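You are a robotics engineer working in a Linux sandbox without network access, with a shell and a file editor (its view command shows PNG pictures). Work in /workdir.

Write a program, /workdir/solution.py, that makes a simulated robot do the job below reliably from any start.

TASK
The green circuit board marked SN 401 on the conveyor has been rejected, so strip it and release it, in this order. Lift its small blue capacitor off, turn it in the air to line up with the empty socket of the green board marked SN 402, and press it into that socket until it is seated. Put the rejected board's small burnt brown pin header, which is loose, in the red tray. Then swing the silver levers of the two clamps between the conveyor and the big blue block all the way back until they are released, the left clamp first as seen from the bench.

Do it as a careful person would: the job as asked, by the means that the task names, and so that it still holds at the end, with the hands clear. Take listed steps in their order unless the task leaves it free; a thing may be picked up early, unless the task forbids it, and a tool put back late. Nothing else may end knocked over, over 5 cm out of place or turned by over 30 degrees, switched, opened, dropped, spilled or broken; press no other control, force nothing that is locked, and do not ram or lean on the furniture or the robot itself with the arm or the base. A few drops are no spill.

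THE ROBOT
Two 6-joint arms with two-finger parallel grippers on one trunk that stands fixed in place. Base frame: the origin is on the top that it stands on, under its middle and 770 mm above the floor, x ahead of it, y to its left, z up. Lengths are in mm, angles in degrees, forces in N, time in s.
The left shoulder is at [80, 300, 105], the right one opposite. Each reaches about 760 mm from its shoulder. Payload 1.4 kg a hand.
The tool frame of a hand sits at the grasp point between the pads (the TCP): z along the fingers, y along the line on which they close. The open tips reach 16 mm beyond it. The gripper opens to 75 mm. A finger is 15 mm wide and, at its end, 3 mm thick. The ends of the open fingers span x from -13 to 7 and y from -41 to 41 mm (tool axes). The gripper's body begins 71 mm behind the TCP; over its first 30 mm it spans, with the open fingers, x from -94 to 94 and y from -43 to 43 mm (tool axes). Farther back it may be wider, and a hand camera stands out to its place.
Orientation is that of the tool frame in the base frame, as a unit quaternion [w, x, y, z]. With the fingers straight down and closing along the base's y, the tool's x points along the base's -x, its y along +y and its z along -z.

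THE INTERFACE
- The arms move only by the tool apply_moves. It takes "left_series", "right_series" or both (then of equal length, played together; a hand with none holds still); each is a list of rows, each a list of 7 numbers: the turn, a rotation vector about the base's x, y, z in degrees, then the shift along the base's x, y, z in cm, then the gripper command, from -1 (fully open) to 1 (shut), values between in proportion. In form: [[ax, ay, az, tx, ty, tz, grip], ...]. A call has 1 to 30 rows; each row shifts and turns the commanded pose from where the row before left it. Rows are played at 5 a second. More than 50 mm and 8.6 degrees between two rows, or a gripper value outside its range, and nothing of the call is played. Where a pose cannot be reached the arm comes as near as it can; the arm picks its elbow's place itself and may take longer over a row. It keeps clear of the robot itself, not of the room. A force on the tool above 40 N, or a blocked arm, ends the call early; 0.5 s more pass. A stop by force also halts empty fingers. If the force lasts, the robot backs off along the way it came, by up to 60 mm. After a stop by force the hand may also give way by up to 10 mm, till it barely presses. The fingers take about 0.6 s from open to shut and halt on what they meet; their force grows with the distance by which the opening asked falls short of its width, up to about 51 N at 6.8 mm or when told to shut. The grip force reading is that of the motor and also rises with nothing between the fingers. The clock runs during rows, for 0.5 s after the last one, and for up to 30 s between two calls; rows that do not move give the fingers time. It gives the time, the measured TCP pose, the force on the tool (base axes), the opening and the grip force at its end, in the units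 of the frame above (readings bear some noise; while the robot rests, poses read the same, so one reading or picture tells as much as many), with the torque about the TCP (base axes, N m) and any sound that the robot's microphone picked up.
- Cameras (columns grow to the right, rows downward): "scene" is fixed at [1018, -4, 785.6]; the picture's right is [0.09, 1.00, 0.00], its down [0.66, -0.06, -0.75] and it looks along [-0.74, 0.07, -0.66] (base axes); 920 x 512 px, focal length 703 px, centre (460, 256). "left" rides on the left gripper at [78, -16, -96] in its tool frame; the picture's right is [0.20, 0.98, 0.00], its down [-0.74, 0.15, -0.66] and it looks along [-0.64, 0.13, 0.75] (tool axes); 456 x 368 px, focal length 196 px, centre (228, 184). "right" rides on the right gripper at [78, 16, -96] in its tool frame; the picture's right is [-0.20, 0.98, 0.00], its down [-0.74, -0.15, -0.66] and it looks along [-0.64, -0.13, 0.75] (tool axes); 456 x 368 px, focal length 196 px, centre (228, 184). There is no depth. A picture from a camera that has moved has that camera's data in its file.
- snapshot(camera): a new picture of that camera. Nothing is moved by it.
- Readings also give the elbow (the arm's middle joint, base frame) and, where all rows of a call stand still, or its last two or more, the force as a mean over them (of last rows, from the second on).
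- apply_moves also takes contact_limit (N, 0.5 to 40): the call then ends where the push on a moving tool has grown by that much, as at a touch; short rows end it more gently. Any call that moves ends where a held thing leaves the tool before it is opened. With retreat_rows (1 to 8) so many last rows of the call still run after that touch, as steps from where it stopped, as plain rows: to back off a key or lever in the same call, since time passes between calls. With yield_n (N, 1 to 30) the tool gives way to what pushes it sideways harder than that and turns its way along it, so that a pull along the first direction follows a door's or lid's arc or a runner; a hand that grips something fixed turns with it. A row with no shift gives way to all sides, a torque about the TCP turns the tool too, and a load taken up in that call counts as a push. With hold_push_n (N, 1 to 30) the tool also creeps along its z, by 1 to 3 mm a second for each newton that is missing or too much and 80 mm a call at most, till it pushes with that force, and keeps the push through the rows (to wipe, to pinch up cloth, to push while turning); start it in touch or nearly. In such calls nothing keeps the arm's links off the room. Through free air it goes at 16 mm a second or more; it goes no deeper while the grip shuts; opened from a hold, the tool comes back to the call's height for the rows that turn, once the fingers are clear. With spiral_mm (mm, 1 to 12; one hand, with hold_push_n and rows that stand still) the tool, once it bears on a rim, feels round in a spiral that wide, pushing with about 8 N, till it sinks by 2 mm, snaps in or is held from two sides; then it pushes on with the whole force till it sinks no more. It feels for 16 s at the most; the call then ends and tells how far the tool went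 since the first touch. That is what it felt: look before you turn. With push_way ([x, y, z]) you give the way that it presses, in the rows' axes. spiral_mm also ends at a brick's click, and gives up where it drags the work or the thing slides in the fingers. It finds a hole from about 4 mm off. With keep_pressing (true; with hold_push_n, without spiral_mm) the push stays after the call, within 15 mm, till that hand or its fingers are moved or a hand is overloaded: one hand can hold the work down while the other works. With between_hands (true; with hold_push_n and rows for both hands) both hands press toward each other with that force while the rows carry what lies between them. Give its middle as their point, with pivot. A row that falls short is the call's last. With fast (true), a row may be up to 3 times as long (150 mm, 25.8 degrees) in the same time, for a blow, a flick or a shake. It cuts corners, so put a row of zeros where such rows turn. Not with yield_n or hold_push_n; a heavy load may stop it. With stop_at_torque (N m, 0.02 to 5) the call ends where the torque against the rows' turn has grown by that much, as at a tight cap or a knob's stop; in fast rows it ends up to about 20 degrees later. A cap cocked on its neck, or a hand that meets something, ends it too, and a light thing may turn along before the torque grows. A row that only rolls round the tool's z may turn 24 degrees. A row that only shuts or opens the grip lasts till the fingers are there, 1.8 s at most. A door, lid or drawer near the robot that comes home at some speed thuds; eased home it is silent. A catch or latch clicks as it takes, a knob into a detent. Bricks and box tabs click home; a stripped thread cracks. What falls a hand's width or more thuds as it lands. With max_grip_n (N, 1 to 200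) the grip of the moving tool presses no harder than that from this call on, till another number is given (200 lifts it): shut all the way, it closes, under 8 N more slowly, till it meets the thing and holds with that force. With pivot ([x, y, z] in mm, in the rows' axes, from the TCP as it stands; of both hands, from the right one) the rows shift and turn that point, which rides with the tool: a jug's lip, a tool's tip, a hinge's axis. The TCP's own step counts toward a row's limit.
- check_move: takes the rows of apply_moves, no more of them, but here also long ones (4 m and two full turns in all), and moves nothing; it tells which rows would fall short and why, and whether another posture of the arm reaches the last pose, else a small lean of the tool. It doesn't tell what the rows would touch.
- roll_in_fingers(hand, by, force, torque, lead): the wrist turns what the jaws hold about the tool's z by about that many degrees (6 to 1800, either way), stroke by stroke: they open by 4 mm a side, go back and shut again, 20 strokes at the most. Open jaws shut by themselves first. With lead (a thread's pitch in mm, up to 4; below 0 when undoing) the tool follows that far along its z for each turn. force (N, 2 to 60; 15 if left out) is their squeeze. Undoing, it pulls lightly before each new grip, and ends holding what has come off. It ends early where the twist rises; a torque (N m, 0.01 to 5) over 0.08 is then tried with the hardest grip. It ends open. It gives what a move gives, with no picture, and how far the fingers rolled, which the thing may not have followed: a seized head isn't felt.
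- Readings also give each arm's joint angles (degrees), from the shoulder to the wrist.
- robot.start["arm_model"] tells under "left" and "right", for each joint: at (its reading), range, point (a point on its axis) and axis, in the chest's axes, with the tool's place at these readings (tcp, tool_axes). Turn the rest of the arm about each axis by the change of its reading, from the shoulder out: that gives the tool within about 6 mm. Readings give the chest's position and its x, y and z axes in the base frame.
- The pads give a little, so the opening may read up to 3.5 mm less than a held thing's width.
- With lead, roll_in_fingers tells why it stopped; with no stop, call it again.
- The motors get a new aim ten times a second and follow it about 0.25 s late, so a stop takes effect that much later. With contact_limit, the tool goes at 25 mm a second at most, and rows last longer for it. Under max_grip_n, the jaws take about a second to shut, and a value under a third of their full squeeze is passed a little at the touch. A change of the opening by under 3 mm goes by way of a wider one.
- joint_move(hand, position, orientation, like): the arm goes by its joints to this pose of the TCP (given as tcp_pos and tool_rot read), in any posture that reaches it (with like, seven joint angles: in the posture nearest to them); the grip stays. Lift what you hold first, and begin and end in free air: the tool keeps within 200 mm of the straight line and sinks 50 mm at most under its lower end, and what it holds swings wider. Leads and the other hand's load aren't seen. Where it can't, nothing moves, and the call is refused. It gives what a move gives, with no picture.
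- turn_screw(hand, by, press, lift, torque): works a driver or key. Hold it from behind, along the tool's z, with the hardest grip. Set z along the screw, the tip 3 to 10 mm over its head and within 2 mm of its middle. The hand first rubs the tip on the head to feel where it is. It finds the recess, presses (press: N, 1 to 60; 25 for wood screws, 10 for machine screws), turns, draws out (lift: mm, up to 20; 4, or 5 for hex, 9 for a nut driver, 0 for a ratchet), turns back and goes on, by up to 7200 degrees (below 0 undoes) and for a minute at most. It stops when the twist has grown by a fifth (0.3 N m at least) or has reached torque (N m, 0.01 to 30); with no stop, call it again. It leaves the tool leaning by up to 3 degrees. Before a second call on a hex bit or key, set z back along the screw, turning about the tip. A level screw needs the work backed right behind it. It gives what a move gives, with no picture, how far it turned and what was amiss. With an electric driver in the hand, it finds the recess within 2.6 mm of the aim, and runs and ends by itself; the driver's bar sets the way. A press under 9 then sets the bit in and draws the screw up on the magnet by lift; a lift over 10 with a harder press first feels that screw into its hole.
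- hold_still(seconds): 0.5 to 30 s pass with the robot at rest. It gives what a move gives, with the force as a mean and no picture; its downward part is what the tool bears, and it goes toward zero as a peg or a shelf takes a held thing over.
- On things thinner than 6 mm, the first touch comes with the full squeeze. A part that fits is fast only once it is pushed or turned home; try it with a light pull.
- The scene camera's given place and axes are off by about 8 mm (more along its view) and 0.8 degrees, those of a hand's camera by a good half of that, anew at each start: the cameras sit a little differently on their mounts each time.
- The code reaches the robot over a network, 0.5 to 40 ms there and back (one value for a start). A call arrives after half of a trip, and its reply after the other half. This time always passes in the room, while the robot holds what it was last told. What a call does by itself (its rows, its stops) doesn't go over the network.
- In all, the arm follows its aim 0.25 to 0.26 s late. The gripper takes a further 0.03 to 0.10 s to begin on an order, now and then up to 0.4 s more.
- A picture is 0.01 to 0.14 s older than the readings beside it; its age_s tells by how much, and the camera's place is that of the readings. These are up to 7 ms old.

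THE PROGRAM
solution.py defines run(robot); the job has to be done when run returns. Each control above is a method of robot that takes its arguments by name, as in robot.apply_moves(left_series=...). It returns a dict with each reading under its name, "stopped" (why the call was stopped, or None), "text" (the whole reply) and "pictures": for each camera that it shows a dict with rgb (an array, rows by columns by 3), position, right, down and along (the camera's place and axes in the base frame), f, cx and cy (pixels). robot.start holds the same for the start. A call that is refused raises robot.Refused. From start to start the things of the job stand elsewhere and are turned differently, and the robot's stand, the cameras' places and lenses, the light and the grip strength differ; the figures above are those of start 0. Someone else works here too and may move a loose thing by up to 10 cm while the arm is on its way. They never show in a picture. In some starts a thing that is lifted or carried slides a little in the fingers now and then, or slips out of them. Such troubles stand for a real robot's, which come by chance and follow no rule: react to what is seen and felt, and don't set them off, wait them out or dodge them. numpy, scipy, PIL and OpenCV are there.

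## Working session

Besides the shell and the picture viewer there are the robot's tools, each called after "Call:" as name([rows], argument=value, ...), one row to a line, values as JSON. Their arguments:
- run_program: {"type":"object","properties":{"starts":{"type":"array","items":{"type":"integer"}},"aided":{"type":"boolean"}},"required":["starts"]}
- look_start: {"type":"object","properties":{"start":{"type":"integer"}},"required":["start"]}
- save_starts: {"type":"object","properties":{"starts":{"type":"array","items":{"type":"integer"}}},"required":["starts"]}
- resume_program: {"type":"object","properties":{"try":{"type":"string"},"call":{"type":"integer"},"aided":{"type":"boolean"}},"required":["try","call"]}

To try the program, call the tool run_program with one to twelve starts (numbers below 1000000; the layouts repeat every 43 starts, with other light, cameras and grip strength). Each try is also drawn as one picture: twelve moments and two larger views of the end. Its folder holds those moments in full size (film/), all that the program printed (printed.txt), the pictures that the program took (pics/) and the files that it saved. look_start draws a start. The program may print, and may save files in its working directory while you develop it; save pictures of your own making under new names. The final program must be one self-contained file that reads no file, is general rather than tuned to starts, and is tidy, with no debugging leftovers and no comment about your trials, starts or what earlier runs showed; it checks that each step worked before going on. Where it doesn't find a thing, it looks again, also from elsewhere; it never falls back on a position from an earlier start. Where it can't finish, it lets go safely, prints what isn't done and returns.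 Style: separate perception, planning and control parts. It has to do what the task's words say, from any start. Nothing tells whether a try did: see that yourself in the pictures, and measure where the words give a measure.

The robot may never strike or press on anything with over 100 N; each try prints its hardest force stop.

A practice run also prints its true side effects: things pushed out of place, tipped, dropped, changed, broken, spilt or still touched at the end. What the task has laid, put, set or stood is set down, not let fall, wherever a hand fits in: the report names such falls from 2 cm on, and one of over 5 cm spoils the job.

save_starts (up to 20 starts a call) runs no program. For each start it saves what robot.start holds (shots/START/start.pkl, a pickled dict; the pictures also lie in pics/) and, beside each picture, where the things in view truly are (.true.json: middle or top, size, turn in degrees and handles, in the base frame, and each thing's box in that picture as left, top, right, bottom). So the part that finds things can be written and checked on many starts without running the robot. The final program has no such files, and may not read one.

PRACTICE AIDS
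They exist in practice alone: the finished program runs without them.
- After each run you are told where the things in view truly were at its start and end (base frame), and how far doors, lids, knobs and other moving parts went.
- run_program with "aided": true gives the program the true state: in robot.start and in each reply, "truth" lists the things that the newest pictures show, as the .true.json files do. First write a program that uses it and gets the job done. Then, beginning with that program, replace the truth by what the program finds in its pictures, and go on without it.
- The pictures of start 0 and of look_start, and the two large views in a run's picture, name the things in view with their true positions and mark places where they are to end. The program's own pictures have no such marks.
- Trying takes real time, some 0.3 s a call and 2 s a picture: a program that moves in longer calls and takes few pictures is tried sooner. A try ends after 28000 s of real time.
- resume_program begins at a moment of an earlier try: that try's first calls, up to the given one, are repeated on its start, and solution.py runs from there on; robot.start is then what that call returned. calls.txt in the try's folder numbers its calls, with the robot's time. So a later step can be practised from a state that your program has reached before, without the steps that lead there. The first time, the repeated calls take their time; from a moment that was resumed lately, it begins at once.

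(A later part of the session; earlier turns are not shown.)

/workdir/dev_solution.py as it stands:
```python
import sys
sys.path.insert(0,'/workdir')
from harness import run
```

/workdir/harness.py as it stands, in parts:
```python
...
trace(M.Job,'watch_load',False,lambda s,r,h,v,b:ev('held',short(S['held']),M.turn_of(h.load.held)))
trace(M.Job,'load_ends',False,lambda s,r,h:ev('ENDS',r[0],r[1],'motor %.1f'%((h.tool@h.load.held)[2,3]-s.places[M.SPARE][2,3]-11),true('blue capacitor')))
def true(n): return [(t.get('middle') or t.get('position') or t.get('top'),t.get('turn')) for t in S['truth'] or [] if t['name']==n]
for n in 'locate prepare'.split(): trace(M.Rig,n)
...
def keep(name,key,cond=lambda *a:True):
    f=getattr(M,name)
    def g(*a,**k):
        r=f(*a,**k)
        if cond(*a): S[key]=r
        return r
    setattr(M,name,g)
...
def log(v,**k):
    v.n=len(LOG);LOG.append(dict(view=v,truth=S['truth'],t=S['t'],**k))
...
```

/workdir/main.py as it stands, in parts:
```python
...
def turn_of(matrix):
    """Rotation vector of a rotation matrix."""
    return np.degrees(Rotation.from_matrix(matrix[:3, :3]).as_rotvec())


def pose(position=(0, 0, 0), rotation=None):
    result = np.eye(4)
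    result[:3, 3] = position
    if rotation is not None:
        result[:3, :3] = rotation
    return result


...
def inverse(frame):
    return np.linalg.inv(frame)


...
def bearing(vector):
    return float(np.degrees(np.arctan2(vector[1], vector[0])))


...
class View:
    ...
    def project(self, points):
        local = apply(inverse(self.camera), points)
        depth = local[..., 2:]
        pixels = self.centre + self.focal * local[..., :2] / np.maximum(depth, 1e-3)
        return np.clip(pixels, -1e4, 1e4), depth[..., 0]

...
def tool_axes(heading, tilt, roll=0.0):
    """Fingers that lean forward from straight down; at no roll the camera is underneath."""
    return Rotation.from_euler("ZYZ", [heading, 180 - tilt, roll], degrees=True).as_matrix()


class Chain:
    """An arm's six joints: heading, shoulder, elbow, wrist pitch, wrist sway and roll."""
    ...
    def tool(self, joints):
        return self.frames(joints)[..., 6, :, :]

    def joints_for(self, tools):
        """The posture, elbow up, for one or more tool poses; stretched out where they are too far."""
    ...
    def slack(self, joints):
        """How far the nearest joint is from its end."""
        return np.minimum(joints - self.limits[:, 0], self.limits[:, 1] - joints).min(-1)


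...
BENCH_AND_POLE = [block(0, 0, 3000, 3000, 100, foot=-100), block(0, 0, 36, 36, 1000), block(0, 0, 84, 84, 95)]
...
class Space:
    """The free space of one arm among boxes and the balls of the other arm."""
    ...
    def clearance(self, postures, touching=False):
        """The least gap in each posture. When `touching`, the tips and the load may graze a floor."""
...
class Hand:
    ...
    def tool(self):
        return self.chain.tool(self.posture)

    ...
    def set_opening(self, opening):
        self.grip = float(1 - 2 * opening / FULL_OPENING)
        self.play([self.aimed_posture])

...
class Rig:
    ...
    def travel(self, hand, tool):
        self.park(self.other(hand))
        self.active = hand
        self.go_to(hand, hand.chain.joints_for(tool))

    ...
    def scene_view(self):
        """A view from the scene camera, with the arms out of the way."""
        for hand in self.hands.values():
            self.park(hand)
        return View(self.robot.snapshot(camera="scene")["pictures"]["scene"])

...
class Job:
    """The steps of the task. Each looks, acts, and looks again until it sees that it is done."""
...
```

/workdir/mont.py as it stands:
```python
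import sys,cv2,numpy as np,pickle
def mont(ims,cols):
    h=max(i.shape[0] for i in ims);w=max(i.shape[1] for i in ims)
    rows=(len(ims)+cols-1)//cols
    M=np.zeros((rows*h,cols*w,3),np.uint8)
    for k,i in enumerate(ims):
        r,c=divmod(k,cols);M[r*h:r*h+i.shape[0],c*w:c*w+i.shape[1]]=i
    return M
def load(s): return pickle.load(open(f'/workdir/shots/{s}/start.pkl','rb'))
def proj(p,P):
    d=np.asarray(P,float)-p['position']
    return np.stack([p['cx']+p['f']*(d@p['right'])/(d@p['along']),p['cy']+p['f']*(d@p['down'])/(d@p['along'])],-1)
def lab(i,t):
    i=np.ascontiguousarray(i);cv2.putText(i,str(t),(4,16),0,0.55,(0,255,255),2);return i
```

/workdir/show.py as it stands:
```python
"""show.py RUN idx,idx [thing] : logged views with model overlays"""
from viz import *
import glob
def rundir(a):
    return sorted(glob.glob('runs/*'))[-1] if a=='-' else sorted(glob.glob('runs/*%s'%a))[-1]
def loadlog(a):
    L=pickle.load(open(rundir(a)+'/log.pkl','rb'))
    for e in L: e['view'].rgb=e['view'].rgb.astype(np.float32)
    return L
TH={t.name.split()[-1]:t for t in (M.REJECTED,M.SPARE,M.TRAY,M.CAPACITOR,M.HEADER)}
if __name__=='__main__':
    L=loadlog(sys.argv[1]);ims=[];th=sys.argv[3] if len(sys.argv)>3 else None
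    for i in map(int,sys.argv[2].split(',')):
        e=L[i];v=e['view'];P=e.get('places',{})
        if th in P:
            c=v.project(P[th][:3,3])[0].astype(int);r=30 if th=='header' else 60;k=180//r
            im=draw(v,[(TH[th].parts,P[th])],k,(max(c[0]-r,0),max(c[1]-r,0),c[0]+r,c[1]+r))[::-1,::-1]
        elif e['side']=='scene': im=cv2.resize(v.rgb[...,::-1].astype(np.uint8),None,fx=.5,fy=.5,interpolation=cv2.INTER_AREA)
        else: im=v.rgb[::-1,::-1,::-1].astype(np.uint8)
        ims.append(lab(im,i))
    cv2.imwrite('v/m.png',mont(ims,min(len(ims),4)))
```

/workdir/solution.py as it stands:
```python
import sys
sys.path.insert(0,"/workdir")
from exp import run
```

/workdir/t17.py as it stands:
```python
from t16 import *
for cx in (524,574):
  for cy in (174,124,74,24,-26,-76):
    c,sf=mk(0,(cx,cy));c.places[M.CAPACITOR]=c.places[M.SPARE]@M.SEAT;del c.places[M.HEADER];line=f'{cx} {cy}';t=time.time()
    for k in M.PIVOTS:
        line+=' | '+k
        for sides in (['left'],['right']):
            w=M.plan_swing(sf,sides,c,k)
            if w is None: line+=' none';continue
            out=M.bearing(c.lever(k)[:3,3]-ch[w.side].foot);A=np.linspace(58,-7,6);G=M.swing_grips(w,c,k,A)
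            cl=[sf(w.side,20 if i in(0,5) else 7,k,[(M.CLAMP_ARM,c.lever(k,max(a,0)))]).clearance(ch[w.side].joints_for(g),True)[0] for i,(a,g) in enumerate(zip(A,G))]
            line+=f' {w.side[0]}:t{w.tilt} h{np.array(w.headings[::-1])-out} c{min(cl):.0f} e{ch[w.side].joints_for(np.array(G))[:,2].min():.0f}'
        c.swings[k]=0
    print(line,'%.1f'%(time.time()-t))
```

```bash
cd /workdir; python - <<'EOF'
s=open('/workdir/harness.py').read()
s=s.replace("[(t.get('middle') or t.get('position') or t.get('top'),t.get('turn')) for t in","[(t.get('centre') or t.get('top'),t.get('yaw'),t.get('tilt')) for t in")
s=s.replace("true('blue capacitor')))","true('blue capacitor'),true('board SN 402 socket')))")
open('/workdir/harness.py','w').write(s)
EOF
export OMP_NUM_THREADS=1; sed -i 's/A=np.linspace(58,-7,6)/A=np.linspace(58,0,6)/' t17.py; timeout 500 python t17.py; cp dev_solution.py solution.py
```

```text
524 174 | left l:t52 h[0. 0.] c15 e36 none | right l:t56 h[0. 0.] c13 e31 r:t72 h[0. 0.] c11 e24 3.8
524 124 | left l:t52 h[0. 0.] c15 e31 none | right l:t58 h[0. 0.] c13 e25 r:t66 h[0. 0.] c12 e25 3.7
524 74 | left l:t54 h[0. 0.] c14 e29 r:t76 h[  0. -15.] c5 e23 | right l:t62 h[0. 0.] c10 e23 r:t62 h[0. 0.] c13 e29 4.3
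524 24 | left l:t58 h[0. 0.] c13 e32 r:t70 h[  0. -15.] c11 e27 | right none r:t58 h[0. 0.] c14 e29 3.9
524 -26 | left l:t62 h[0. 0.] c12 e32 r:t64 h[0. 0.] c12 e26 | right none r:t54 h[0. 0.] c14 e27 3.8
524 -76 | left l:t64 h[0. 0.] c11 e20 r:t60 h[0. 0.] c13 e28 | right none r:t52 h[0. 0.] c15 e29 4.2
574 174 | left l:t60 h[0. 0.] c12 e31 none | right l:t64 h[ 0. 15.] c8 e22 none 2.8
574 124 | left l:t60 h[0. 0.] c12 e25 none | right none r:t82 h[15.  0.] c8 e24 2.9
574 74 | left l:t64 h[ 0. 15.] c10 e28 none | right none r:t72 h[0. 0.] c8 e28 2.9
574 24 | left l:t66 h[0. 0.] c6 e26 none | right none r:t68 h[0. 0.] c11 e30 2.4
574 -26 | left none r:t74 h[  0. -15.] c8 e24 | right none r:t64 h[0. 0.] c11 e29 1.8
574 -76 | left none r:t70 h[0. 0.] c10 e28 | right none r:t62 h[0. 0.] c12 e31 1.8
```

Call:
run_program(starts=[15,5,11], aided=true)

```text
start 15: the program ran to its end; ended at 311 s after 177 calls; force stops 0; side effects: none; picture: runs/024_start15/film.png
truly, at the start (base frame, mm): blue capacitor middle [574.0, 74.0, 174.0], turned -48.0 degrees; board SN 402 socket top [99.0, 130.0, 2.0], turned -90.0 degrees; burnt pin header middle [545.0, 74.0, 162.0], turned -90.0 degrees; reject tray middle [247.0, -74.0, 16.0], turned 27.0 degrees; left swing clamp middle [644.0, 137.0, 199.0], turned to 58.0 degrees (shut 0.0, open 58.0); right swing clamp middle [644.0, 9.0, 198.0], turned to 58.0 degrees (shut 0.0, open 58.0); board carrier middle [574.0, -426.0, 156.0], turned -90.0 degrees; lamp switch middle [330.0, -495.0, 65.0], turned to 0.0 degrees (shut 0.0, open 90.0); main switch middle [255.0, -495.0, 65.0], turned to 90.0 degrees (shut 0.0, open 90.0); left clamp piston middle [618.0, 142.0, 169.0], slid to 1.6 (shut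 0.0, open 4.0); board carrier middle [574.0, 74.0, 156.0], turned -90.0 degrees; circuit board middle [574.0, 74.0, 159.0], turned -90.0 degrees; board carrier middle [574.0, 609.0, 156.0], turned -90.0 degrees; circuit board middle [99.0, 130.0, 4.0], turned -90.0 degrees
truly, at the end (base frame, mm): blue capacitor middle [99.0, 130.0, 13.0], turned -90.0 degrees; board SN 402 socket top [99.0, 130.0, 2.0], turned -90.0 degrees; burnt pin header middle [248.0, -79.0, 10.0], turned -152.0 degrees; reject tray middle [247.0, -74.0, 16.0], turned 27.0 degrees; left swing clamp middle [664.0, 151.0, 199.0], turned to 0.0 degrees (shut 0.0, open 58.0); right swing clamp middle [664.0, 23.0, 198.0], turned to 0.1 degrees (shut 0.0, open 58.0); stop button middle [245.0, -630.0, 60.0], slid to -0.0 (shut 0.0, open 3.0); main switch middle [255.0, -495.0, 65.0], turned to 90.0 degrees (shut 0.0, open 90.0); tester lid middle [200.0, 710.0, 94.0], turned to -0.0 degrees (shut 0.0, open 100.0); forward button middle [245.0, -690.0, 60.0], slid to -0.0 (shut 0.0, open 3.0); test button middle [48.0, 615.0, 65.0], slid to -0.0 (shut 0.0, open 3.0); lamp switch middle [330.0, -495.0, 65.0], turned to 0.0 degrees (shut 0.0, open 90.0); emergency stop switch middle [265.0, -790.0, 79.0], slid to 0.0 (shut 0.0, open 8.0); tester power switch middle [45.0, 800.0, 70.0], turned to 0.0 degrees (shut 0.0, open 90.0); board carrier middle [574.0, 609.0, 156.0], turned -90.0 degrees; board carrier middle [574.0, -426.0, 156.0], turned -90.0 degrees
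truly, parts that move: left swing clamp turns from 0 (shut) to 58 (open) degrees: 58 at the start, -0 to 58 on the way, 0 at the end; right swing clamp turns from 0 (shut) to 58 (open) degrees: 58 at the start, -0 to 58 on the way, 0.1 at the end; lamp switch turns from 0 (shut) to 90 (open) degrees: 0 at the start, 0 to 0 on the way, 0 at the end; main switch turns from 0 (shut) to 90 (open) degrees: 90 at the start, 90 to 90 on the way, 90 at the end; left clamp piston slides from 0 (shut) to 4 (open) mm: 1.6 at the start, -0 to 1.6 on the way, -0 at the end; tester lid turns from 0 (shut) to 100 (open) degrees: -0 at the start, -0 to -0 on the way, -0 at the end; test button slides from 0 (shut) to 3 (open) mm: -0 at the start, -0 to -0 on the way, -0 at the end; tester power switch turns from 0 (shut) to 90 (open) degrees: 0 at the start, 0 to 0 on the way, 0 at the end
Trying again: the fingers did not get hold of the burnt pin header.
All steps are done.
sim 310s cpu 53s views 49

start 5: the program ran to its end; ended at 265 s after 162 calls; force stops 0; side effects: none; picture: runs/024_start5/film.png
truly, at the start (base frame, mm): blue capacitor middle [524.0, 74.0, 174.0], turned -48.0 degrees; burnt pin header middle [495.0, 74.0, 162.0], turned -90.0 degrees; reject tray middle [266.0, 185.0, 16.0], turned 6.0 degrees; left swing clamp middle [594.0, 137.0, 199.0], turned to 58.0 degrees (shut 0.0, open 58.0); right swing clamp middle [594.0, 9.0, 198.0], turned to 58.0 degrees (shut 0.0, open 58.0); board carrier middle [524.0, -426.0, 156.0], turned -90.0 degrees; left clamp piston middle [568.0, 142.0, 169.0], slid to 1.6 (shut 0.0, open 4.0); circuit board middle [227.0, 428.0, 4.0], turned 59.0 degrees; circuit board middle [524.0, 74.0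, 159.0], turned -90.0 degrees; board carrier middle [524.0, 74.0, 156.0], turned -90.0 degrees; right clamp piston middle [568.0, 15.0, 169.0], slid to 1.6 (shut 0.0, open 4.0); board carrier middle [524.0, 609.0, 156.0], turned -90.0 degrees
truly, at the end (base frame, mm): blue capacitor middle [233.0, 431.0, 13.0], turned 59.0 degrees; board SN 402 socket top [233.0, 431.0, 2.0], turned 59.0 degrees; burnt pin header middle [268.0, 181.0, 10.0], turned -174.0 degrees; reject tray middle [266.0, 185.0, 16.0], turned 6.0 degrees; left swing clamp middle [614.0, 151.0, 199.0], turned to -0.0 degrees (shut 0.0, open 58.0); right swing clamp middle [614.0, 23.0, 198.0], turned to 0.0 degrees (shut 0.0, open 58.0); stop button middle [195.0, -630.0, 60.0], slid to -0.0 (shut 0.0, open 3.0); tester lid middle [150.0, 710.0, 94.0], turned to -0.0 degrees (shut 0.0, open 100.0); forward button middle [195.0, -690.0, 60.0], slid to -0.0 (shut 0.0, open 3.0); test button middle [-2.0, 615.0, 65.0], slid to -0.0 (shut 0.0, open 3.0); emergency stop switch middle [215.0, -790.0, 79.0], slid to 0.0 (shut 0.0, open 8.0); circuit board middle [233.0, 431.0, 4.0], turned 59.0 degrees; tester power switch middle [-5.0, 800.0, 70.0], turned to 0.0 degrees (shut 0.0, open 90.0); board carrier middle [524.0, 609.0, 156.0], turned -90.0 degrees; board carrier middle [524.0, -426.0, 156.0], turned -90.0 degrees; board tester cord middle [157.0, 936.0, 10.0]
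truly, parts that move: left swing clamp turns from 0 (shut) to 58 (open) degrees: 58 at the start, -0 to 58 on the way, -0 at the end; right swing clamp turns from 0 (shut) to 58 (open) degrees: 58 at the start, -0 to 58 on the way, 0 at the end; left clamp piston slides from 0 (shut) to 4 (open) mm: 1.6 at the start, -0 to 1.6 on the way, -0 at the end; right clamp piston slides from 0 (shut) to 4 (open) mm: 1.6 at the start, -0 to 1.6 on the way, -0 at the end; tester lid turns from 0 (shut) to 100 (open) degrees: -0 at the start, -0 to -0 on the way, -0 at the end; test button slides from 0 (shut) to 3 (open) mm: -0 at the start, -0 to -0 on the way, -0 at the end; tester power switch turns from 0 (shut) to 90 (open) degrees: 0 at the start, 0 to 0 on the way, 0 at the end; main switch turns from 0 (shut) to 90 (open) degrees: 90 at the start, 90 to 90 on the way, 90 at the end
All steps are done.
sim 264s cpu 48s views 46

start 11: the program ran to its end; ended at 277 s after 149 calls; force stops 1, the hardest at 46 N; side effects: none; picture: runs/024_start11/film.png
truly, at the start (base frame, mm): blue capacitor middle [574.0, 24.0, 174.0], turned -48.0 degrees; board SN 402 socket top [113.0, 80.0, 2.0], turned -90.0 degrees; burnt pin header middle [545.0, 24.0, 162.0], turned -90.0 degrees; reject tray middle [241.0, -204.0, 16.0], turned -93.0 degrees; left swing clamp middle [644.0, 87.0, 199.0], turned to 58.0 degrees (shut 0.0, open 58.0); right swing clamp middle [644.0, -41.0, 198.0], turned to 58.0 degrees (shut 0.0, open 58.0); board carrier middle [574.0, -476.0, 156.0], turned -90.0 degrees; small pin header middle [675.0, -408.0, 165.0], turned -115.0 degrees; left clamp piston middle [618.0, 92.0, 169.0], slid to 1.6 (shut 0.0, open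 4.0); small pin header middle [678.0, -432.0, 165.0], turned -68.0 degrees; board carrier middle [574.0, 559.0, 156.0], turned -90.0 degrees; small pin header middle [681.0, -456.0, 165.0], turned -71.0 degrees; small pin header middle [704.0, -412.0, 165.0], turned -77.0 degrees; circuit board middle [574.0, 24.0, 159.0], turned -90.0 degrees; board carrier middle [574.0, 24.0, 156.0], turned -90.0 degrees; small pin header middle [675.0, -480.0, 165.0], turned -74.0 degrees
truly, at the end (base frame, mm): blue capacitor middle [156.0, 84.0, 12.0], turned -138.0 degrees; board SN 402 socket top [112.0, 80.0, 2.0], turned -90.0 degrees; burnt pin header middle [545.0, 24.0, 162.0], turned -90.0 degrees; reject tray middle [241.0, -204.0, 16.0], turned -93.0 degrees; left swing clamp middle [644.0, 87.0, 199.0], turned to 58.0 degrees (shut 0.0, open 58.0); right swing clamp middle [644.0, -41.0, 198.0], turned to 58.0 degrees (shut 0.0, open 58.0); main switch middle [255.0, -545.0, 65.0], turned to 90.0 degrees (shut 0.0, open 90.0); reverse button middle [245.0, -620.0, 60.0], slid to -0.0 (shut 0.0, open 3.0); lamp switch middle [330.0, -545.0, 65.0], turned to 0.0 degrees (shut 0.0, open 90.0); stop button middle [245.0, -680.0, 60.0], slid to -0.0 (shut 0.0, open 3.0); forward button middle [245.0, -740.0, 60.0], slid to -0.0 (shut 0.0, open 3.0); measure button middle [7.0, -690.0, 41.0], slid to -0.0 (shut 0.0, open 3.0); emergency stop switch middle [265.0, -840.0, 79.0], slid to 0.0 (shut 0.0, open 8.0); board carrier middle [574.0, -476.0, 156.0], turned -90.0 degrees
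truly, parts that move: left swing clamp turns from 0 (shut) to 58 (open) degrees: 58 at the start, 58 to 58 on the way, 58 at the end; right swing clamp turns from 0 (shut) to 58 (open) degrees: 58 at the start, 58 to 58 on the way, 58 at the end; left clamp piston slides from 0 (shut) to 4 (open) mm: 1.6 at the start, 1.6 to 1.6 on the way, 1.6 at the end; emergency stop switch slides from 0 (shut) to 8 (open) mm: 0 at the start, 0 to 0 on the way, 0 at the end; main switch turns from 0 (shut) to 90 (open) degrees: 90 at the start, 90 to 90 on the way, 90 at the end; reverse button slides from 0 (shut) to 3 (open) mm: -0 at the start, -0 to -0 on the way, -0 at the end; lamp switch turns from 0 (shut) to 90 (open) degrees: 0 at the start, 0 to 0 on the way, 0 at the end; stop button slides from 0 (shut) to 3 (open) mm: -0 at the start, -0 to -0 on the way, -0 at the end
Trying again: the capacitor has left the fingers.
Trying again: the capacitor is not where it was.
Trying again: the capacitor is not where it was.
Trying again: the left arm was stopped: stopped in row 3 (left hand): the force on the tool passed its limit at 46 N (the readings are from after the stop); the commanded pose is now the measured one.
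Trying again: the fingers did not get hold of the capacitor.
Trying again: the fingers did not get hold of the capacitor.
Trying again: the fingers did not get hold of the capacitor.
Trying again: the fingers did not get hold of the capacitor.
Trying again: the fingers did not get hold of the capacitor.
Trying again: the fingers did not get hold of the capacitor.
Could not seat the capacitor in SN 402: it did not work in several tries.
Not done: seat the capacitor in SN 402; put the header in the red tray; release the left clamp; release the right clamp.
sim 277s cpu 77s views 41
```

```bash
cd /workdir; cp main.py good_0.py; cut -c1-170 runs/024_start11/events.txt | sed -n '1,110p'
```

```text
  8.3  overview 401[576.1  32.4 157. ]/-89.6 402[108.9  89.1   1.6]/-89.4 tray[ 242.1 -197.8    0. ]/88.0 capacitor[575.9  32.1 174. ]/132.2
  8.3  locate capacitor
  8.3   prepare l
 20.3    mount fit 0.88 n81 [ 1.3 -1.6 -1.4]/0.2
 22.7      reg 402 0.90 n388 [ 0.  -0.3 -0.3 -3.7 -5.4  0.5 -1. ]
 22.7    observe 402 v2 [136.3  85.5   1.7]/-85.5
 26.9      reg 402 0.91 n462 [ 0.  -0.4 -0.3 -3.8 -5.5  1.  -1.5]
 26.9    observe 402 v3 [137.8  86.    1.5]/-85.8
 30.6     reg 401 0.67 n223 [ 0.  -0.6 -0.2 -3.4 -4.8  2.8 -1.1]
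 30.6   observe capacitor v4 [599.4  44.3 174. ]/134.0
 30.6  pick l capacitor w18 t52
 35.4     reg 401 0.81 n362 [ 0.  -0.4 -0.3 -3.6 -5.   2.7 -0.9]
 35.4   observe capacitor v5 [600.3  44.1 174.4]/134.2
 38.4     reg 401 0.73 n382 [ 0.  -0.2 -0.4 -3.5 -4.2  3.4 -0.6]
 38.4   observe capacitor v6 [598.9  38.4 174.5]/132.7
 42.0   settled [0.  0.9 1.8]
 42.9   shut 17.8
 42.9     reg 401 0.60 n309 [ 0.  -0.2 -0.5 -3.4 -4.2  3.3 -0.5]
 42.9   observe capacitor v7 [599.6  39.9 174.5]/132.8
 45.3  deliver l
 45.3     reg 402 False [ 0.  -0.2 -0.5 -3.4 -4.2  3.3 -0.5]
 45.3   observe 402 v8 NOT SEEN
 45.3   locate 402 l
 45.3    prepare l
 65.4      reg 402 0.93 n412 [-0.  -0.1 -0.4 -4.  -5.   2.3 -1. ]
 65.4    observe 402 v9 [137.2  84.5   1.5]/-87.6
 65.4   insert l [ 0.  0. 11.]/180.0
 70.0    NOTE left hand out of reach, approached as far as the arm can row 18 (row 18: the arm would meet the robot's body; short by 5.0 mm and 2.0 degrees)
 70.0      reg 402 0.84 n369 [-0.  -0.1 -0.5 -4.  -4.9  2.8 -1.4]
 70.0    observe 402 v10 [137.   85.4   1.5]/-88.3
 70.0    held fit 0.78 n65 [ 9.4  0.4 15.3]/0.1 [-160.9    0.    80.5]
 71.4    NOTE left hand out of reach, approached as far as the arm can row 4 (row 4: the arm would meet the robot's body; short by 5.0 mm and 0.0 degrees)
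 71.4      reg 402 0.83 n378 [ 0.  -0.1 -0.5 -4.  -4.9  2.8 -1.4]
 71.4    observe 402 v11 [138.1  85.5   1.3]/-88.1
 71.4    held fit 0.81 n67 [ 9.5  0.4 15.3]/0.0 [-160.7    0.    80.8]
 73.0    NOTE left hand out of reach, approached as far as the arm can row 1 (row 1: the arm would meet the robot's body; short by 3.0 mm and 0.0 degrees)
 73.7    NOTE left hand out of reach, approached as far as the arm can row 1 (row 1: the arm would meet the robot's body; short by 3.0 mm and 0.0 degrees)
 74.5    NOTE left hand out of reach, approached as far as the arm can row 1 (row 1: the arm would meet the robot's body; short by 4.0 mm and 0.0 degrees)
 75.2    NOTE left hand out of reach, approached as far as the arm can row 1 (row 1: the arm would meet the robot's body; short by 3.0 mm and 0.0 degrees)
 75.2    settled [13.1 -5.1 27.6]
 79.7    nudge -39.1 [ 21.4 -13.5  75.1] [150.5  86.7  65.1] [-0.1  1.8  0.2]
 79.7    held fit 0.79 n65 [ 9.4  0.4 15.2]/0.1 [-160.8   -0.    80.8]
 79.7    ENDS [27.5 15.4 33.3] [-22.   10.1  37. ] motor 35.1 [([126.0, 78.0, 48.0], -84.0, 4)] [([113.0, 80.0, 2.0], -90.0, None)]
 81.5    nudge 13.0 [ 21.  -15.7  71. ] [150.2  84.4  74.1] [-0.1  0.9 -2.3]
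 84.0      reg 402 0.95 n237 [-0.  -0.1 -0.4 -4.  -4.5  3.1 -1.1]
 84.0    observe 402 v13 [138.5  84.7   1.6]/-88.4
 84.0    held fit 0.84 n70 [ 9.3  0.5 15.1]/0.1 [-161.3   -0.    79.8]
 87.8    settled [15. -8. 61.]
 92.2    STOP stopped in row 20 (left hand): the held thing left the tool; the commanded pose is now the measured one
 92.2    TROUBLE the capacitor has left the fingers
 93.3    NOTE left hand out of reach, approached as far as the arm can row 3 (row 3: the arm would meet the robot's body; short by 4.0 mm and 0.0 degrees)
 93.3  locate capacitor
 93.3   prepare l
 97.0     reg 401 0.63 n265 [ 0.  -0.1 -0.3 -3.6 -4.2  3.5  0.1]
 97.0   observe capacitor v14 NOT SEEN
102.0   overview capacitor[153.6  91.4  11. ]/47.0
102.0   prepare l
109.2     reg 402 0.91 n331 [-0.  -0.1 -0.4 -3.9 -4.7  2.9 -0.9]
109.2   observe capacitor v16 [182.6  88.6  12.4]/50.2
109.2  pick l capacitor w18 t20
115.2     reg 402 0.69 n298 [-0.  -0.2 -0.3 -3.9 -4.5  3.2 -0.6]
115.2   observe capacitor v17 NOT SEEN
115.2   TROUBLE the capacitor is not where it was
115.2  locate capacitor
115.2   prepare l
119.8     reg 402 0.95 n283 [-0.  -0.2 -0.3 -4.  -4.5  3.2 -0.6]
119.8   observe capacitor v18 [182.3  87.8  12.4]/49.7
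119.8  pick l capacitor w18 t20
124.6     reg 402 0.72 n312 [-0.  -0.2 -0.2 -4.1 -4.4  3.3 -0.1]
124.6   observe capacitor v19 NOT SEEN
124.6   TROUBLE the capacitor is not where it was
124.6  locate capacitor
124.6   prepare l
129.4     reg 402 0.95 n283 [-0.  -0.2 -0.2 -4.1 -4.4  3.3  0. ]
129.4   observe capacitor v20 [182.2  87.5  12.4]/50.2
129.4  pick l capacitor w18 t20
134.4     reg 402 0.71 n311 [-0.  -0.2 -0.1 -4.2 -4.4  3.4  0.3]
134.4   observe capacitor v21 [186.4  90.8  17.3]/48.1
137.2     reg 402 0.70 n308 [-0.  -0.2 -0.4 -3.9 -4.3  3.5 -0.9]
137.2   observe capacitor v22 [185.6  94.4  17.2]/47.9
139.3   STOP stopped in row 3 (left hand): the force on the tool passed its limit at 46 N (the readings are from after the stop); the commanded pose is now the measured o
139.3   TROUBLE the left arm was stopped: stopped in row 3 (left hand): the force on the tool passed its limit at 46 N (the readings are from after the stop); the command
141.2  locate capacitor
141.2   prepare l
145.1     reg 402 0.92 n331 [-0.  -0.2 -0.4 -3.9 -4.3  3.4 -0.9]
145.1   observe capacitor v23 [180.5  89.4  17.2]/49.8
145.1  pick l capacitor w18 t20
150.4     reg 402 0.75 n278 [-0.  -0.2 -0.4 -3.9 -4.3  3.5 -0.8]
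150.4   observe capacitor v24 [184.5  90.5  17.1]/47.4
153.3     reg 402 0.71 n263 [-0.  -0.2 -0.4 -3.9 -4.3  3.5 -0.6]
153.3   observe capacitor v25 [184.6  90.8  17.1]/47.1
158.2   settled [-0.  -0.1 -0.8]
159.1   shut 20.8
161.9   TROUBLE the fingers did not get hold of the capacitor
161.9  locate capacitor
161.9   prepare l
165.8     reg 402 0.93 n335 [-0.  -0.2 -0.3 -4.  -4.3  3.5 -0.5]
165.8   observe capacitor v26 [179.4  89.7  17.1]/48.0
165.8  pick l capacitor w18 t20
171.3     reg 402 0.73 n265 [-0.  -0.2 -0.3 -4.  -4.3  3.5 -0.3]
171.3   observe capacitor v27 [185.2  92.1  16.9]/46.1
174.0     reg 402 0.67 n240 [-0.  -0.2 -0.3 -4.  -4.3  3.5 -0.4]
174.0   observe capacitor v28 [185.9  94.   17. ]/45.8
178.3   settled [-0.1  0.4 -2.8]
179.2   shut 20.9
182.0   TROUBLE the fingers did not get hold of the capacitor
182.0  locate capacitor
182.0   prepare l
186.0     reg 402 0.91 n331 [-0.  -0.2 -0.3 -4.1 -4.3  3.5 -0.3]
186.0   observe capacitor v29 [178.   90.3  17. ]/46.9
```

```bash
cd /workdir; grep -hE "ENDS|seat |pull|lever|TROUBLE|shut" runs/024_start15/events.txt runs/024_start5/events.txt | cut -c1-170
```

```text
 39.4   shut 18.1
 91.2   shut 18.1
105.3    ENDS [26.  -0.5  0.9] [-24.   -0.2   0.8] motor 0.0 [([99.0, 130.0, 13.0], -90.0, 1)] [([99.0, 130.0, 2.0], -90.0, None)]
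134.8   shut 0.0
147.2  measure_seat l
156.5  seat [-0.2  0.   0. ] [  1.3   0.6 179.8]
179.7   shut 8.5
183.0   TROUBLE the fingers did not get hold of the burnt pin header
197.1   shut 16.6
223.6   lever left v39 True 0.34 n37 58.0 [0. 0. 0.] [58.0]
236.6   lever left v41 True 0.94 n15 58.0 [ 0.4 -0.1  0.3] [58.0]
236.6   swing_lever l left left t64 [-16.4 -16.4]
238.8    lever left v42 True 1.00 n16 58.0 [ 0.4 -1.6  0.5] [58.0]
243.9    shut 5.9
252.6    pull 8 N lag 1.0
253.4    pull 9 N lag 3.2
254.1    pull 12 N lag 5.1
254.8    pull 10 N lag 7.0
255.6    pull 13 N lag 8.5
256.4    pull 17 N lag 10.9
257.1    pull 20 N lag 13.2
257.9    pull 24 N lag 15.4
269.0   lever left v43 True 0.43 n54 0.3 [ 0.4 -1.6  0.5] [0.0]
269.0   lever right v44 True 0.37 n41 58.0 [0. 0. 0.] [57.9]
284.4   lever right v46 True 1.00 n11 58.0 [0.1 0.8 1.1] [57.9]
284.4   swing_lever r right right t70 [26. 26.]
286.6    lever right v47 True 1.00 n12 58.0 [-0.4  3.8 -0.2] [57.9]
291.2    shut 5.9
296.8    pull 17 N lag 5.5
297.5    pull 17 N lag 6.5
298.3    pull 21 N lag 7.6
299.0    pull 22 N lag 8.3
299.8    pull 32 N lag 10.8
310.5   lever right v48 True 0.40 n53 0.4 [-0.4  3.8 -0.2] [0.1]
 58.6   shut 18.1
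 76.3    ENDS [33.6 -4.   7.4] [-16.4  -4.4   5.6] motor 4.6 [([236.0, 433.0, 19.0], 59.0, 2)] [([228.0, 429.0, 2.0], 59.0, None)]
 85.2    ENDS [33.3 -5.1  7.4] [-16.6  -5.3   5.6] motor 4.1 [([237.0, 433.0, 19.0], 59.0, 2)] [([229.0, 429.0, 2.0], 59.0, None)]
 92.3    ENDS [25.9 -0.2  1.7] [-24.1  -0.6   1.4] motor 1.2 [([233.0, 431.0, 14.0], 59.0, 0)] [([232.0, 431.0, 2.0], 59.0, None)]
101.0   shut 0.0
113.1  measure_seat l
120.1  seat [-0.3 -0.8 -0.1] [   0.5    0.5 -179.9]
137.7   shut 16.8
162.4   lever left v32 True 0.31 n26 58.0 [0. 0. 0.] [58.0]
175.4   lever left v34 True 1.00 n16 58.0 [ 0.2  1.2 -0.8] [58.0]
175.4   swing_lever l left left t56 [-17.9 -17.9]
177.5    lever left v35 True 1.00 n14 58.0 [ 0.4  1.1 -1.3] [58.0]
181.0    shut 5.9
189.2    pull 6 N lag 1.5
190.0    pull 4 N lag 3.6
190.7    pull 8 N lag 6.1
191.5    pull 11 N lag 8.5
192.2    pull 13 N lag 10.9
193.0    pull 16 N lag 13.3
193.7    pull 17 N lag 15.7
194.4    pull 20 N lag 17.9
204.5   lever left v36 True 0.41 n34 0.8 [ 0.4  1.1 -1.3] [-0.0]
204.5   lever right v37 True 0.35 n33 58.0 [0. 0. 0.] [58.0]
237.2   lever right v43 True 1.00 n16 57.9 [ 0.4 -3.1 -1.1] [58.0]
237.2   swing_lever r right right t62 [28.3 28.3]
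239.5    lever right v44 True 1.00 n14 57.9 [ 0.5 -2.8 -0.7] [58.0]
243.1    shut 5.9
249.2    pull 11 N lag 4.8
249.9    pull 14 N lag 6.7
250.7    pull 17 N lag 8.1
251.4    pull 18 N lag 9.2
252.2    pull 19 N lag 11.1
252.9    pull 26 N lag 13.3
253.6    pull 35 N lag 15.8
264.5   lever right v45 True 0.43 n42 0.8 [ 0.5 -2.8 -0.7] [0.0]
```

```bash
cd /workdir; export OMP_NUM_THREADS=1; cat viz.py | head -40; python - <<'EOF'
from show import *
L=loadlog('024_start11');ims=[]
for i in (16,17,21,22,25,5,6,10):
    e=L[i];v=e['view'];P=e['places']
    c=(v.project(P['capacitor'][:3,3])[0] if 'capacitor' in P else np.array([228,170])).astype(int);r=55
    a=v.rgb[max(c[1]-r,0):c[1]+r,max(c[0]-r,0):c[0]+r,::-1].astype(np.uint8)[::-1,::-1]
    ims.append(lab(cv2.resize(a,None,fx=3,fy=3,interpolation=cv2.INTER_CUBIC),i))
    print(i,[(t['centre'],t['yaw'],t['tilt'],t['size'],t['foot_top_z']) for t in e['truth'] if t['name']=='blue capacitor'])
cv2.imwrite('v/m.png',mont(ims,4))
EOF
```

```text
from mont import *
import main as M
def draw(view,models,scale=3,crop=None,margin=15):
    im=cv2.resize(np.clip(view.rgb[...,::-1],0,255).astype(np.uint8),None,fx=scale,fy=scale,interpolation=cv2.INTER_CUBIC)
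    allp=[]
    for k,(parts,fr) in enumerate(models):
        pr=M.probe_edges(view,parts,fr,2,[m for j,m in enumerate(models) if j!=k])
        if pr is None: continue
        r,w,_=M.edge_terms(pr,fr,fr[:3,3],0.8)
        px=view.project(M.apply(fr,pr.points))[0];allp.append(px)
        for p,rr,ww in zip(px,r,w):
            q=((p+.5)*scale-.5)*16
            cv2.circle(im,(int(q[0]),int(q[1])),20,(255,0,255) if (ww>.5 and abs(rr)<.7) else (0,0,255),-1,cv2.LINE_AA,4)
    if crop is True and allp:
        a=np.concatenate(allp);lo=np.maximum(a.min(0)-margin,0).astype(int);hi=(a.max(0)+margin).astype(int);crop=(lo[0],lo[1],hi[0],hi[1])
    if crop and crop is not True: im=im[crop[1]*scale:crop[3]*scale,crop[0]*scale:crop[2]*scale]
    return im
16 [([159.0, 83.0, 12.0], -132.0, 94, [50.0, 19.0, 22.0], [0.0, 24.0])]
17 [([159.0, 83.0, 12.0], -132.0, 94, [50.0, 19.0, 22.0], [0.0, 24.0])]
21 [([159.0, 83.0, 12.0], -132.0, 94, [50.0, 19.0, 22.0], [0.0, 24.0])]
22 [([159.0, 82.0, 11.0], -133.0, 95, [50.0, 19.0, 22.0], [0.0, 23.0])]
25 [([158.0, 82.0, 12.0], -132.0, 94, [50.0, 19.0, 22.0], [0.0, 24.0])]
5 [([574.0, 24.0, 174.0], -48.0, 0, [50.0, 19.0, 22.0], [163.0, 185.0])]
6 [([574.0, 24.0, 174.0], -48.0, 0, [50.0, 19.0, 22.0], [163.0, 185.0])]
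10 [([127.0, 77.0, 51.0], -84.0, 4, [50.0, 19.0, 22.0], [38.0, 64.0])]
```

View /workdir/v/m.png

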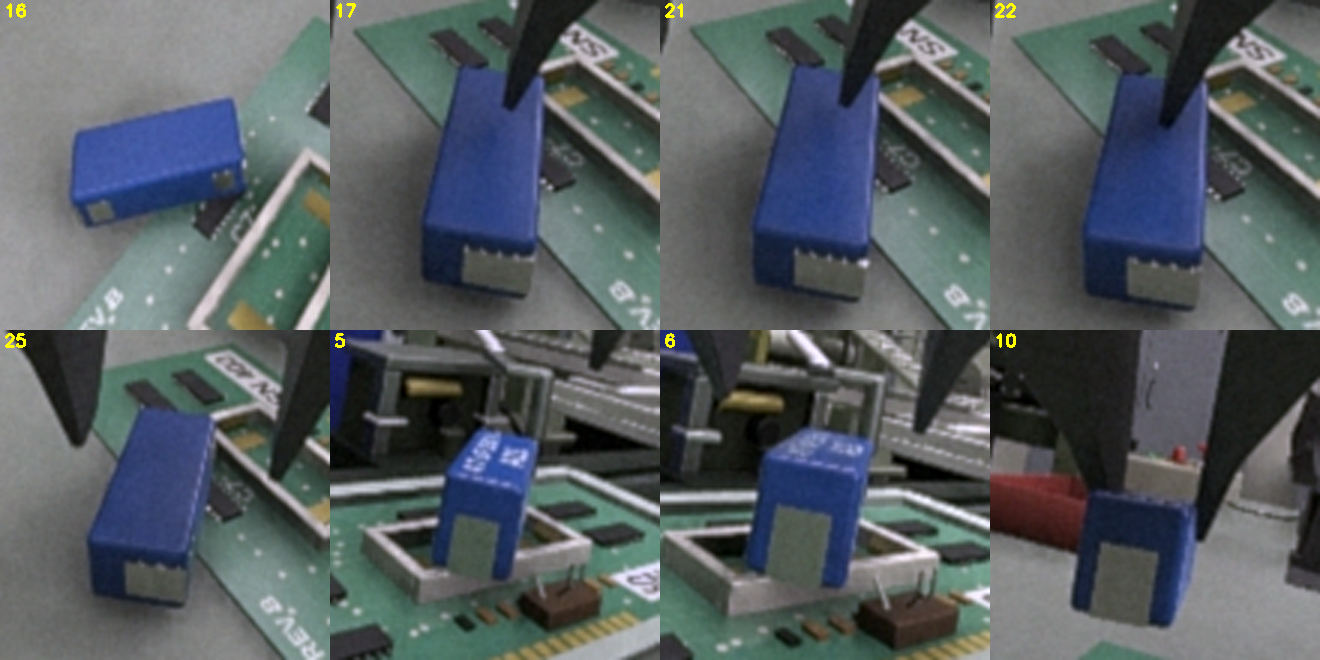

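```bash
cd /workdir; export OMP_NUM_THREADS=1; cat > t32.py <<'EOF'
# offset of my frame vs tool displacement due to joint errors
import re,glob,pickle,numpy as np,main as M
np.set_printoptions(precision=1,suppress=True,linewidth=200)
for d in sorted(glob.glob('runs/02[1-9]*')):
    try: L=pickle.load(open(d+'/log.pkl','rb'))
    except Exception: continue
    n=int(d.split('start')[1]);st=pickle.load(open(f'shots/{n}/start.pkl','rb'))
    E=open(d+'/events.txt').read().split('\n');last={}
    for a,b in zip(E,E[1:]):
        m=re.search(r'reg (40\d) 0\.\d+ n\d+ \[(.*)\]',a);k=re.search(r' v(\d+) ',b)
        if m and k and 'observe' in b:
            e=L[int(k.group(1))]
            if not e['truth'] or 'places' not in e: continue
            P=e['places'][m.group(1)][:3,3]
            T=[t['centre'] for t in e['truth'] if t['name']=='circuit board' and np.linalg.norm(np.array(t['centre'])-P)<60]
            if T: last[e['side'],m.group(1)]=(np.array(m.group(2).split(),float),(P-T[0])[:2])
    for (side,b),(err,off) in sorted(last.items()):
        c=M.Chain(st['arm_model'][side],np.array(st['chest position']))
        rot=M.Rotation.from_quat(np.roll(st[side+'_tool_rot'],-1)).as_matrix();q=c.joints_for(M.pose(st[side+'_tcp_pos'],rot))
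        dd=(c.tool(q+err[:6])-c.tool(q))[:3,3]
        print(d[5:],side[0],b,err,'off',off,'home shift',dd,'rest',off-dd[:2],'z %.1f'%(dd[2]+err[6]))
EOF
python t32.py
cat > exp.py <<'EOF'
import harness as H,main as M,numpy as np,pickle
def run(robot):
    j=M.Job(robot);rig=j.rig;out=[];rng=np.random.default_rng(1)
    rig.scene_view()
    for side in ('left','right'):
        hand=rig.hands[side];o=hand.outward
        rig.travel(hand,M.pose([200,150*o,70],M.tool_axes(-50*o,10)));hand.set_opening(41)
        n=0
        while n<(420 if side=='left' else 130):
            p=[rng.uniform(50,190),rng.uniform(-40,190)*o,rng.uniform(10,70)]
            T=M.pose(p,M.tool_axes(M.bearing(p-hand.chain.foot)+rng.uniform(-100,100),rng.uniform(-20,55)))
            q=hand.chain.joints_for(T)
            if hand.chain.slack(q)<3: continue
            sp=M.Space(hand.body,[(M.BENCH_AND_POLE[1:],np.eye(4))],np.zeros((0,4)));c=sp.clearance(q)[0]
            if not -5<c<55: continue
            row=[*M.turn_of(T@M.inverse(hand.aim)).tolist(),*((T-hand.aim)[:3,3]/10).tolist(),hand.grip]
            r=robot.check_move(**{side+'_series':[row]});n+=1
            out.append((side,T,q,c,r['text']))
    pickle.dump(out,open('keep.pkl','wb'))
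EOF
cp exp_solution.py solution.py; cat solution.py
```

```text
021_start1 l 401 [ 0.   0.   0.2  0.2  1.3 -0.5  0.6] off [-2.  -5.6] home shift [-1.6 -4.2 -0.5] rest [-0.4 -1.4] z 0.1
021_start1 l 402 [ 0.  -0.1  0.6 -0.3  0.4 -1.2  0.2] off [ 1.3 -0.9] home shift [-1.  -2.1 -1.8] rest [2.3 1.2] z -1.6
022_start1 l 401 [ 0.   0.1  0.4 -0.2  0.7 -0.9  0.5] off [ 1.6 -3. ] home shift [-0.6 -2.7 -2.1] rest [ 2.2 -0.3] z -1.6
022_start1 l 402 [ 0.   0.   0.3 -0.2  0.3 -0.9 -0.5] off [-0.2 -1.5] home shift [-0.3 -1.6 -1.2] rest [0.1 0. ] z -1.7
022_start1 r 401 [-0.  -0.2 -0.1 -2.1 -0.1 -0.3 -0. ] off [11.1 -0. ] home shift [9.1 0.1 0. ] rest [ 2.  -0.1] z 0.0
022_start1 r 402 [ 0.  -0.1  0.2 -2.3  0.7  0.3 -0.2] off [14.  -1.9] home shift [ 8.9 -1.8 -1.8] rest [ 5.1 -0.2] z -2.0
022_start15 l 401 [ 0.  -0.3  0.3 -1.5  1.7 -0.8 -1.2] off [ 6.3 -5.2] home shift [ 5.  -5.6 -0.4] rest [1.3 0.4] z -1.6
022_start15 l 402 [ 0.   0.1  0.2 -1.8  1.4  0.1 -1. ] off [ 8.6 -2.7] home shift [ 6.8 -4.  -2.5] rest [1.7 1.3] z -3.5
022_start15 r 401 [ 0.  -0.2  1.2 -0.2  0.4 -0.6 -0.8] off [-0.2  0. ] home shift [-3.8 -1.6 -3.4] rest [3.6 1.7] z -4.2
022_start15 r 402 [-0.   0.7  0.3  0.6  0.1 -1.2  0.2] off [-3.  -1.5] home shift [-3.3 -1.2 -4.5] rest [ 0.3 -0.3] z -4.3
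022_start23 l 401 [-0.  -0.2  0.5  1.3 -1.3  1.8  0.7] off [-2.5  5.3] home shift [-7.4  5.2  0.4] rest [4.9 0.1] z 1.1
022_start23 l 402 [-0.  -0.4  0.7  1.2 -1.6  2.   0.7] off [-6.4  3.5] home shift [-7.8  6.2  0.7] rest [ 1.3 -2.7] z 1.4
022_start23 r 401 [-0.   0.   0.1 -0.2  2.3 -2.6  0.5] off [ 8.1 -9.5] home shift [ 0.5 -8.7 -0.4] rest [ 7.5 -0.8] z 0.1
022_start23 r 402 [ 0.   0.1  0.4 -0.3  2.3 -3.  -0.7] off [ 7.8 -7.5] home shift [-0.1 -9.  -2.1] rest [7.9 1.5] z -2.8
023_start1 r 401 [ 0.  -0.  -0.1 -2.5  0.2 -0.2 -0.4] off [13.8 -1.8] home shift [10.9 -0.7 -1.4] rest [ 2.9 -1.1] z -1.8
023_start1 r 402 [-0.  -0.2  0.4 -2.4  0.5  0.3 -0.3] off [12.5 -1.6] home shift [ 8.5 -1.2 -2. ] rest [ 4.  -0.4] z -2.3
023_start15 r 401 [ 0.  -0.2  0.7  0.6  1.3 -0.2 -0.5] off [ 2.4 -6.8] home shift [-5.2 -3.9 -0.9] rest [ 7.7 -2.8] z -1.4
023_start15 r 402 [ 0.   0.1  0.8  0.9  0.3 -1.2 -0.2] off [-1.4 -4.2] home shift [-6.7 -1.8 -2.7] rest [ 5.4 -2.4] z -2.9
024_start11 l 401 [ 0.  -0.1 -0.3 -3.6 -4.2  3.5  0.1] off [26.2 18.1] home shift [16.3 14.8 -0. ] rest [9.9 3.3] z 0.1
024_start11 l 402 [-0.  -0.3 -0.1 -4.3 -4.2  3.6  0.5] off [24.1  3.9] home shift [18.5 14.9  0.1] rest [  5.6 -10.9] z 0.6
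024_start15 l 401 [ 0.  -0.4  0.4 -1.5  1.8 -0.7 -0.9] off [ 5.6 -5.9] home shift [ 4.6 -5.8 -0.2] rest [ 1.  -0.1] z -1.1
024_start15 l 402 [ 0.  -0.3  0.4 -1.4  1.7 -0.8 -0.8] off [ 4.8 -1.7] home shift [ 4.2 -5.6 -0.7] rest [0.6 3.9] z -1.5
024_start15 r 401 [-0.   0.1  0.6  0.2  0.6 -0.6 -0.8] off [ 1.6 -0.9] home shift [-3.  -2.2 -2.6] rest [4.6 1.4] z -3.4
024_start15 r 402 [ 0.   0.3  0.8  0.8  0.3 -1.2 -0.3] off [-1.8 -3.6] home shift [-6.2 -1.8 -3.9] rest [ 4.4 -1.8] z -4.2
024_start5 l 401 [ 0.  -0.2  0.3 -1.8  1.5 -4.8  0.2] off [ 5.  -8.4] home shift [ 6.5 -8.1 -1. ] rest [-1.6 -0.4] z -0.8
024_start5 l 402 [ 0.  -0.2  0.1 -1.6  1.4 -5.6 -0.8] off [ 6.9 -5.6] home shift [ 6.5 -8.4 -0.2] rest [0.4 2.7] z -1.0
024_start5 r 401 [ 0.   1.2 -0.7  0.6 -0.1 -0.2  2.3] off [3.4 0.4] home shift [ 0.6  0.1 -3.7] rest [2.8 0.2] z -1.4
024_start5 r 402 [ 0.   0.6  0.4  0.5  0.3  0.1 -0.5] off [-4.5  0.4] home shift [-3.3 -0.8 -4.4] rest [-1.1  1.3] z -4.9
import sys
sys.path.insert(0,"/workdir")
from exp import run
```

Call:
run_program(starts=[11], aided=true)

```text
start 11: the program ran to its end; ended at 27 s after 558 calls; force stops 0; side effects: none; picture: runs/025_start11/film.png
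truly, at the start (base frame, mm): blue capacitor middle [574.0, 24.0, 174.0], turned -48.0 degrees; board SN 402 socket top [113.0, 80.0, 2.0], turned -90.0 degrees; burnt pin header middle [545.0, 24.0, 162.0], turned -90.0 degrees; reject tray middle [241.0, -204.0, 16.0], turned -93.0 degrees; left swing clamp middle [644.0, 87.0, 199.0], turned to 58.0 degrees (shut 0.0, open 58.0); right swing clamp middle [644.0, -41.0, 198.0], turned to 58.0 degrees (shut 0.0, open 58.0); board carrier middle [574.0, -476.0, 156.0], turned -90.0 degrees; small pin header middle [675.0, -408.0, 165.0], turned -115.0 degrees; left clamp piston middle [618.0, 92.0, 169.0], slid to 1.6 (shut 0.0, open 4.0); small pin header middle [678.0, -432.0, 165.0], turned -68.0 degrees; board carrier middle [574.0, 559.0, 156.0], turned -90.0 degrees; small pin header middle [681.0, -456.0, 165.0], turned -71.0 degrees; small pin header middle [704.0, -412.0, 165.0], turned -77.0 degrees; circuit board middle [574.0, 24.0, 159.0], turned -90.0 degrees; board carrier middle [574.0, 24.0, 156.0], turned -90.0 degrees; small pin header middle [675.0, -480.0, 165.0], turned -74.0 degrees
truly, at the end (base frame, mm): blue capacitor middle [574.0, 24.0, 174.0], turned -48.0 degrees; board SN 402 socket top [113.0, 80.0, 2.0], turned -90.0 degrees; burnt pin header middle [545.0, 24.0, 162.0], turned -90.0 degrees; reject tray middle [241.0, -204.0, 16.0], turned -93.0 degrees; left swing clamp middle [644.0, 87.0, 199.0], turned to 58.0 degrees (shut 0.0, open 58.0); right swing clamp middle [644.0, -41.0, 198.0], turned to 58.0 degrees (shut 0.0, open 58.0); tester lid middle [200.0, 660.0, 94.0], turned to -0.0 degrees (shut 0.0, open 100.0); circuit board middle [113.0, 80.0, 4.0], turned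 -90.0 degrees; main switch middle [255.0, -545.0, 65.0], turned to 90.0 degrees (shut 0.0, open 90.0); lamp switch middle [330.0, -545.0, 65.0], turned to 0.0 degrees (shut 0.0, open 90.0); board carrier middle [574.0, 559.0, 156.0], turned -90.0 degrees; board carrier middle [574.0, 24.0, 156.0], turned -90.0 degrees; circuit board middle [574.0, 24.0, 159.0], turned -90.0 degrees
truly, parts that move: left swing clamp turns from 0 (shut) to 58 (open) degrees: 58 at the start, 58 to 58 on the way, 58 at the end; right swing clamp turns from 0 (shut) to 58 (open) degrees: 58 at the start, 58 to 58 on the way, 58 at the end; left clamp piston slides from 0 (shut) to 4 (open) mm: 1.6 at the start, 1.6 to 1.6 on the way, 1.6 at the end; emergency stop switch slides from 0 (shut) to 8 (open) mm: 0 at the start, 0 to 0 on the way, 0 at the end; main switch turns from 0 (shut) to 90 (open) degrees: 90 at the start, 90 to 90 on the way, 90 at the end; reverse button slides from 0 (shut) to 3 (open) mm: -0 at the start, -0 to -0 on the way, -0 at the end; lamp switch turns from 0 (shut) to 90 (open) degrees: 0 at the start, 0 to 0 on the way, 0 at the end; stop button slides from 0 (shut) to 3 (open) mm: -0 at the start, -0 to -0 on the way, -0 at the end
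```

```bash
cd /workdir; export OMP_NUM_THREADS=1; cat > t33.py <<'EOF'
import pickle,re,numpy as np,collections,main as M
np.set_printoptions(precision=0,suppress=True,linewidth=200)
D=pickle.load(open('runs/025_start11/keep.pkl','rb'))
C=collections.Counter(re.sub(r'[-\d.]+','#',d[4])[:260] for d in D)
for k,v in C.most_common(8): print(v,k)
for side in ('left','right'):
  for lo in range(-5,55,5):
    s=[d for d in D if d[0]==side and lo<=d[3]<lo+5]
    print(side,lo,len(s),sum("robot's body" in d[4] for d in s),end=' | ')
  print()
EOF
python t33.py
```

```text
457 every row is in reach
42 left hand would fall short: row # (row #: the arm would meet the robot's body; short by # mm and # degrees; no clear posture reaches the last pose from here; it does with the tool turned by [#, #, #] degrees about the base axes)
18 left hand would fall short: row # (row #: the arm would meet the robot's body; short by # mm and # degrees; another posture of the arm reaches the last pose)
17 left hand would fall short: row # (row #: the arm would meet the robot's body; short by # mm and # degrees; no clear posture reaches the last pose from here)
8 right hand would fall short: row # (row #: the arm would meet the robot's body; short by # mm and # degrees; no clear posture reaches the last pose from here; it does with the tool turned by [#, #, #] degrees about the base axes)
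4 right hand would fall short: row # (row #: the arm would meet the robot's body; short by # mm and # degrees; no clear posture reaches the last pose from here)
4 right hand would fall short: row # (row #: the arm would meet the robot's body; short by # mm and # degrees; another posture of the arm reaches the last pose)
left -5 20 8 | left 0 26 9 | left 5 23 10 | left 10 26 7 | left 15 21 6 | left 20 28 9 | left 25 38 14 | left 30 49 8 | left 35 75 5 | left 40 61 1 | left 45 38 0 | left 50 15 0 | 
right -5 5 3 | right 0 4 1 | right 5 4 1 | right 10 8 2 | right 15 4 1 | right 20 11 1 | right 25 11 5 | right 30 11 1 | right 35 29 1 | right 40 19 0 | right 45 14 0 | right 50 10 0 | 
```

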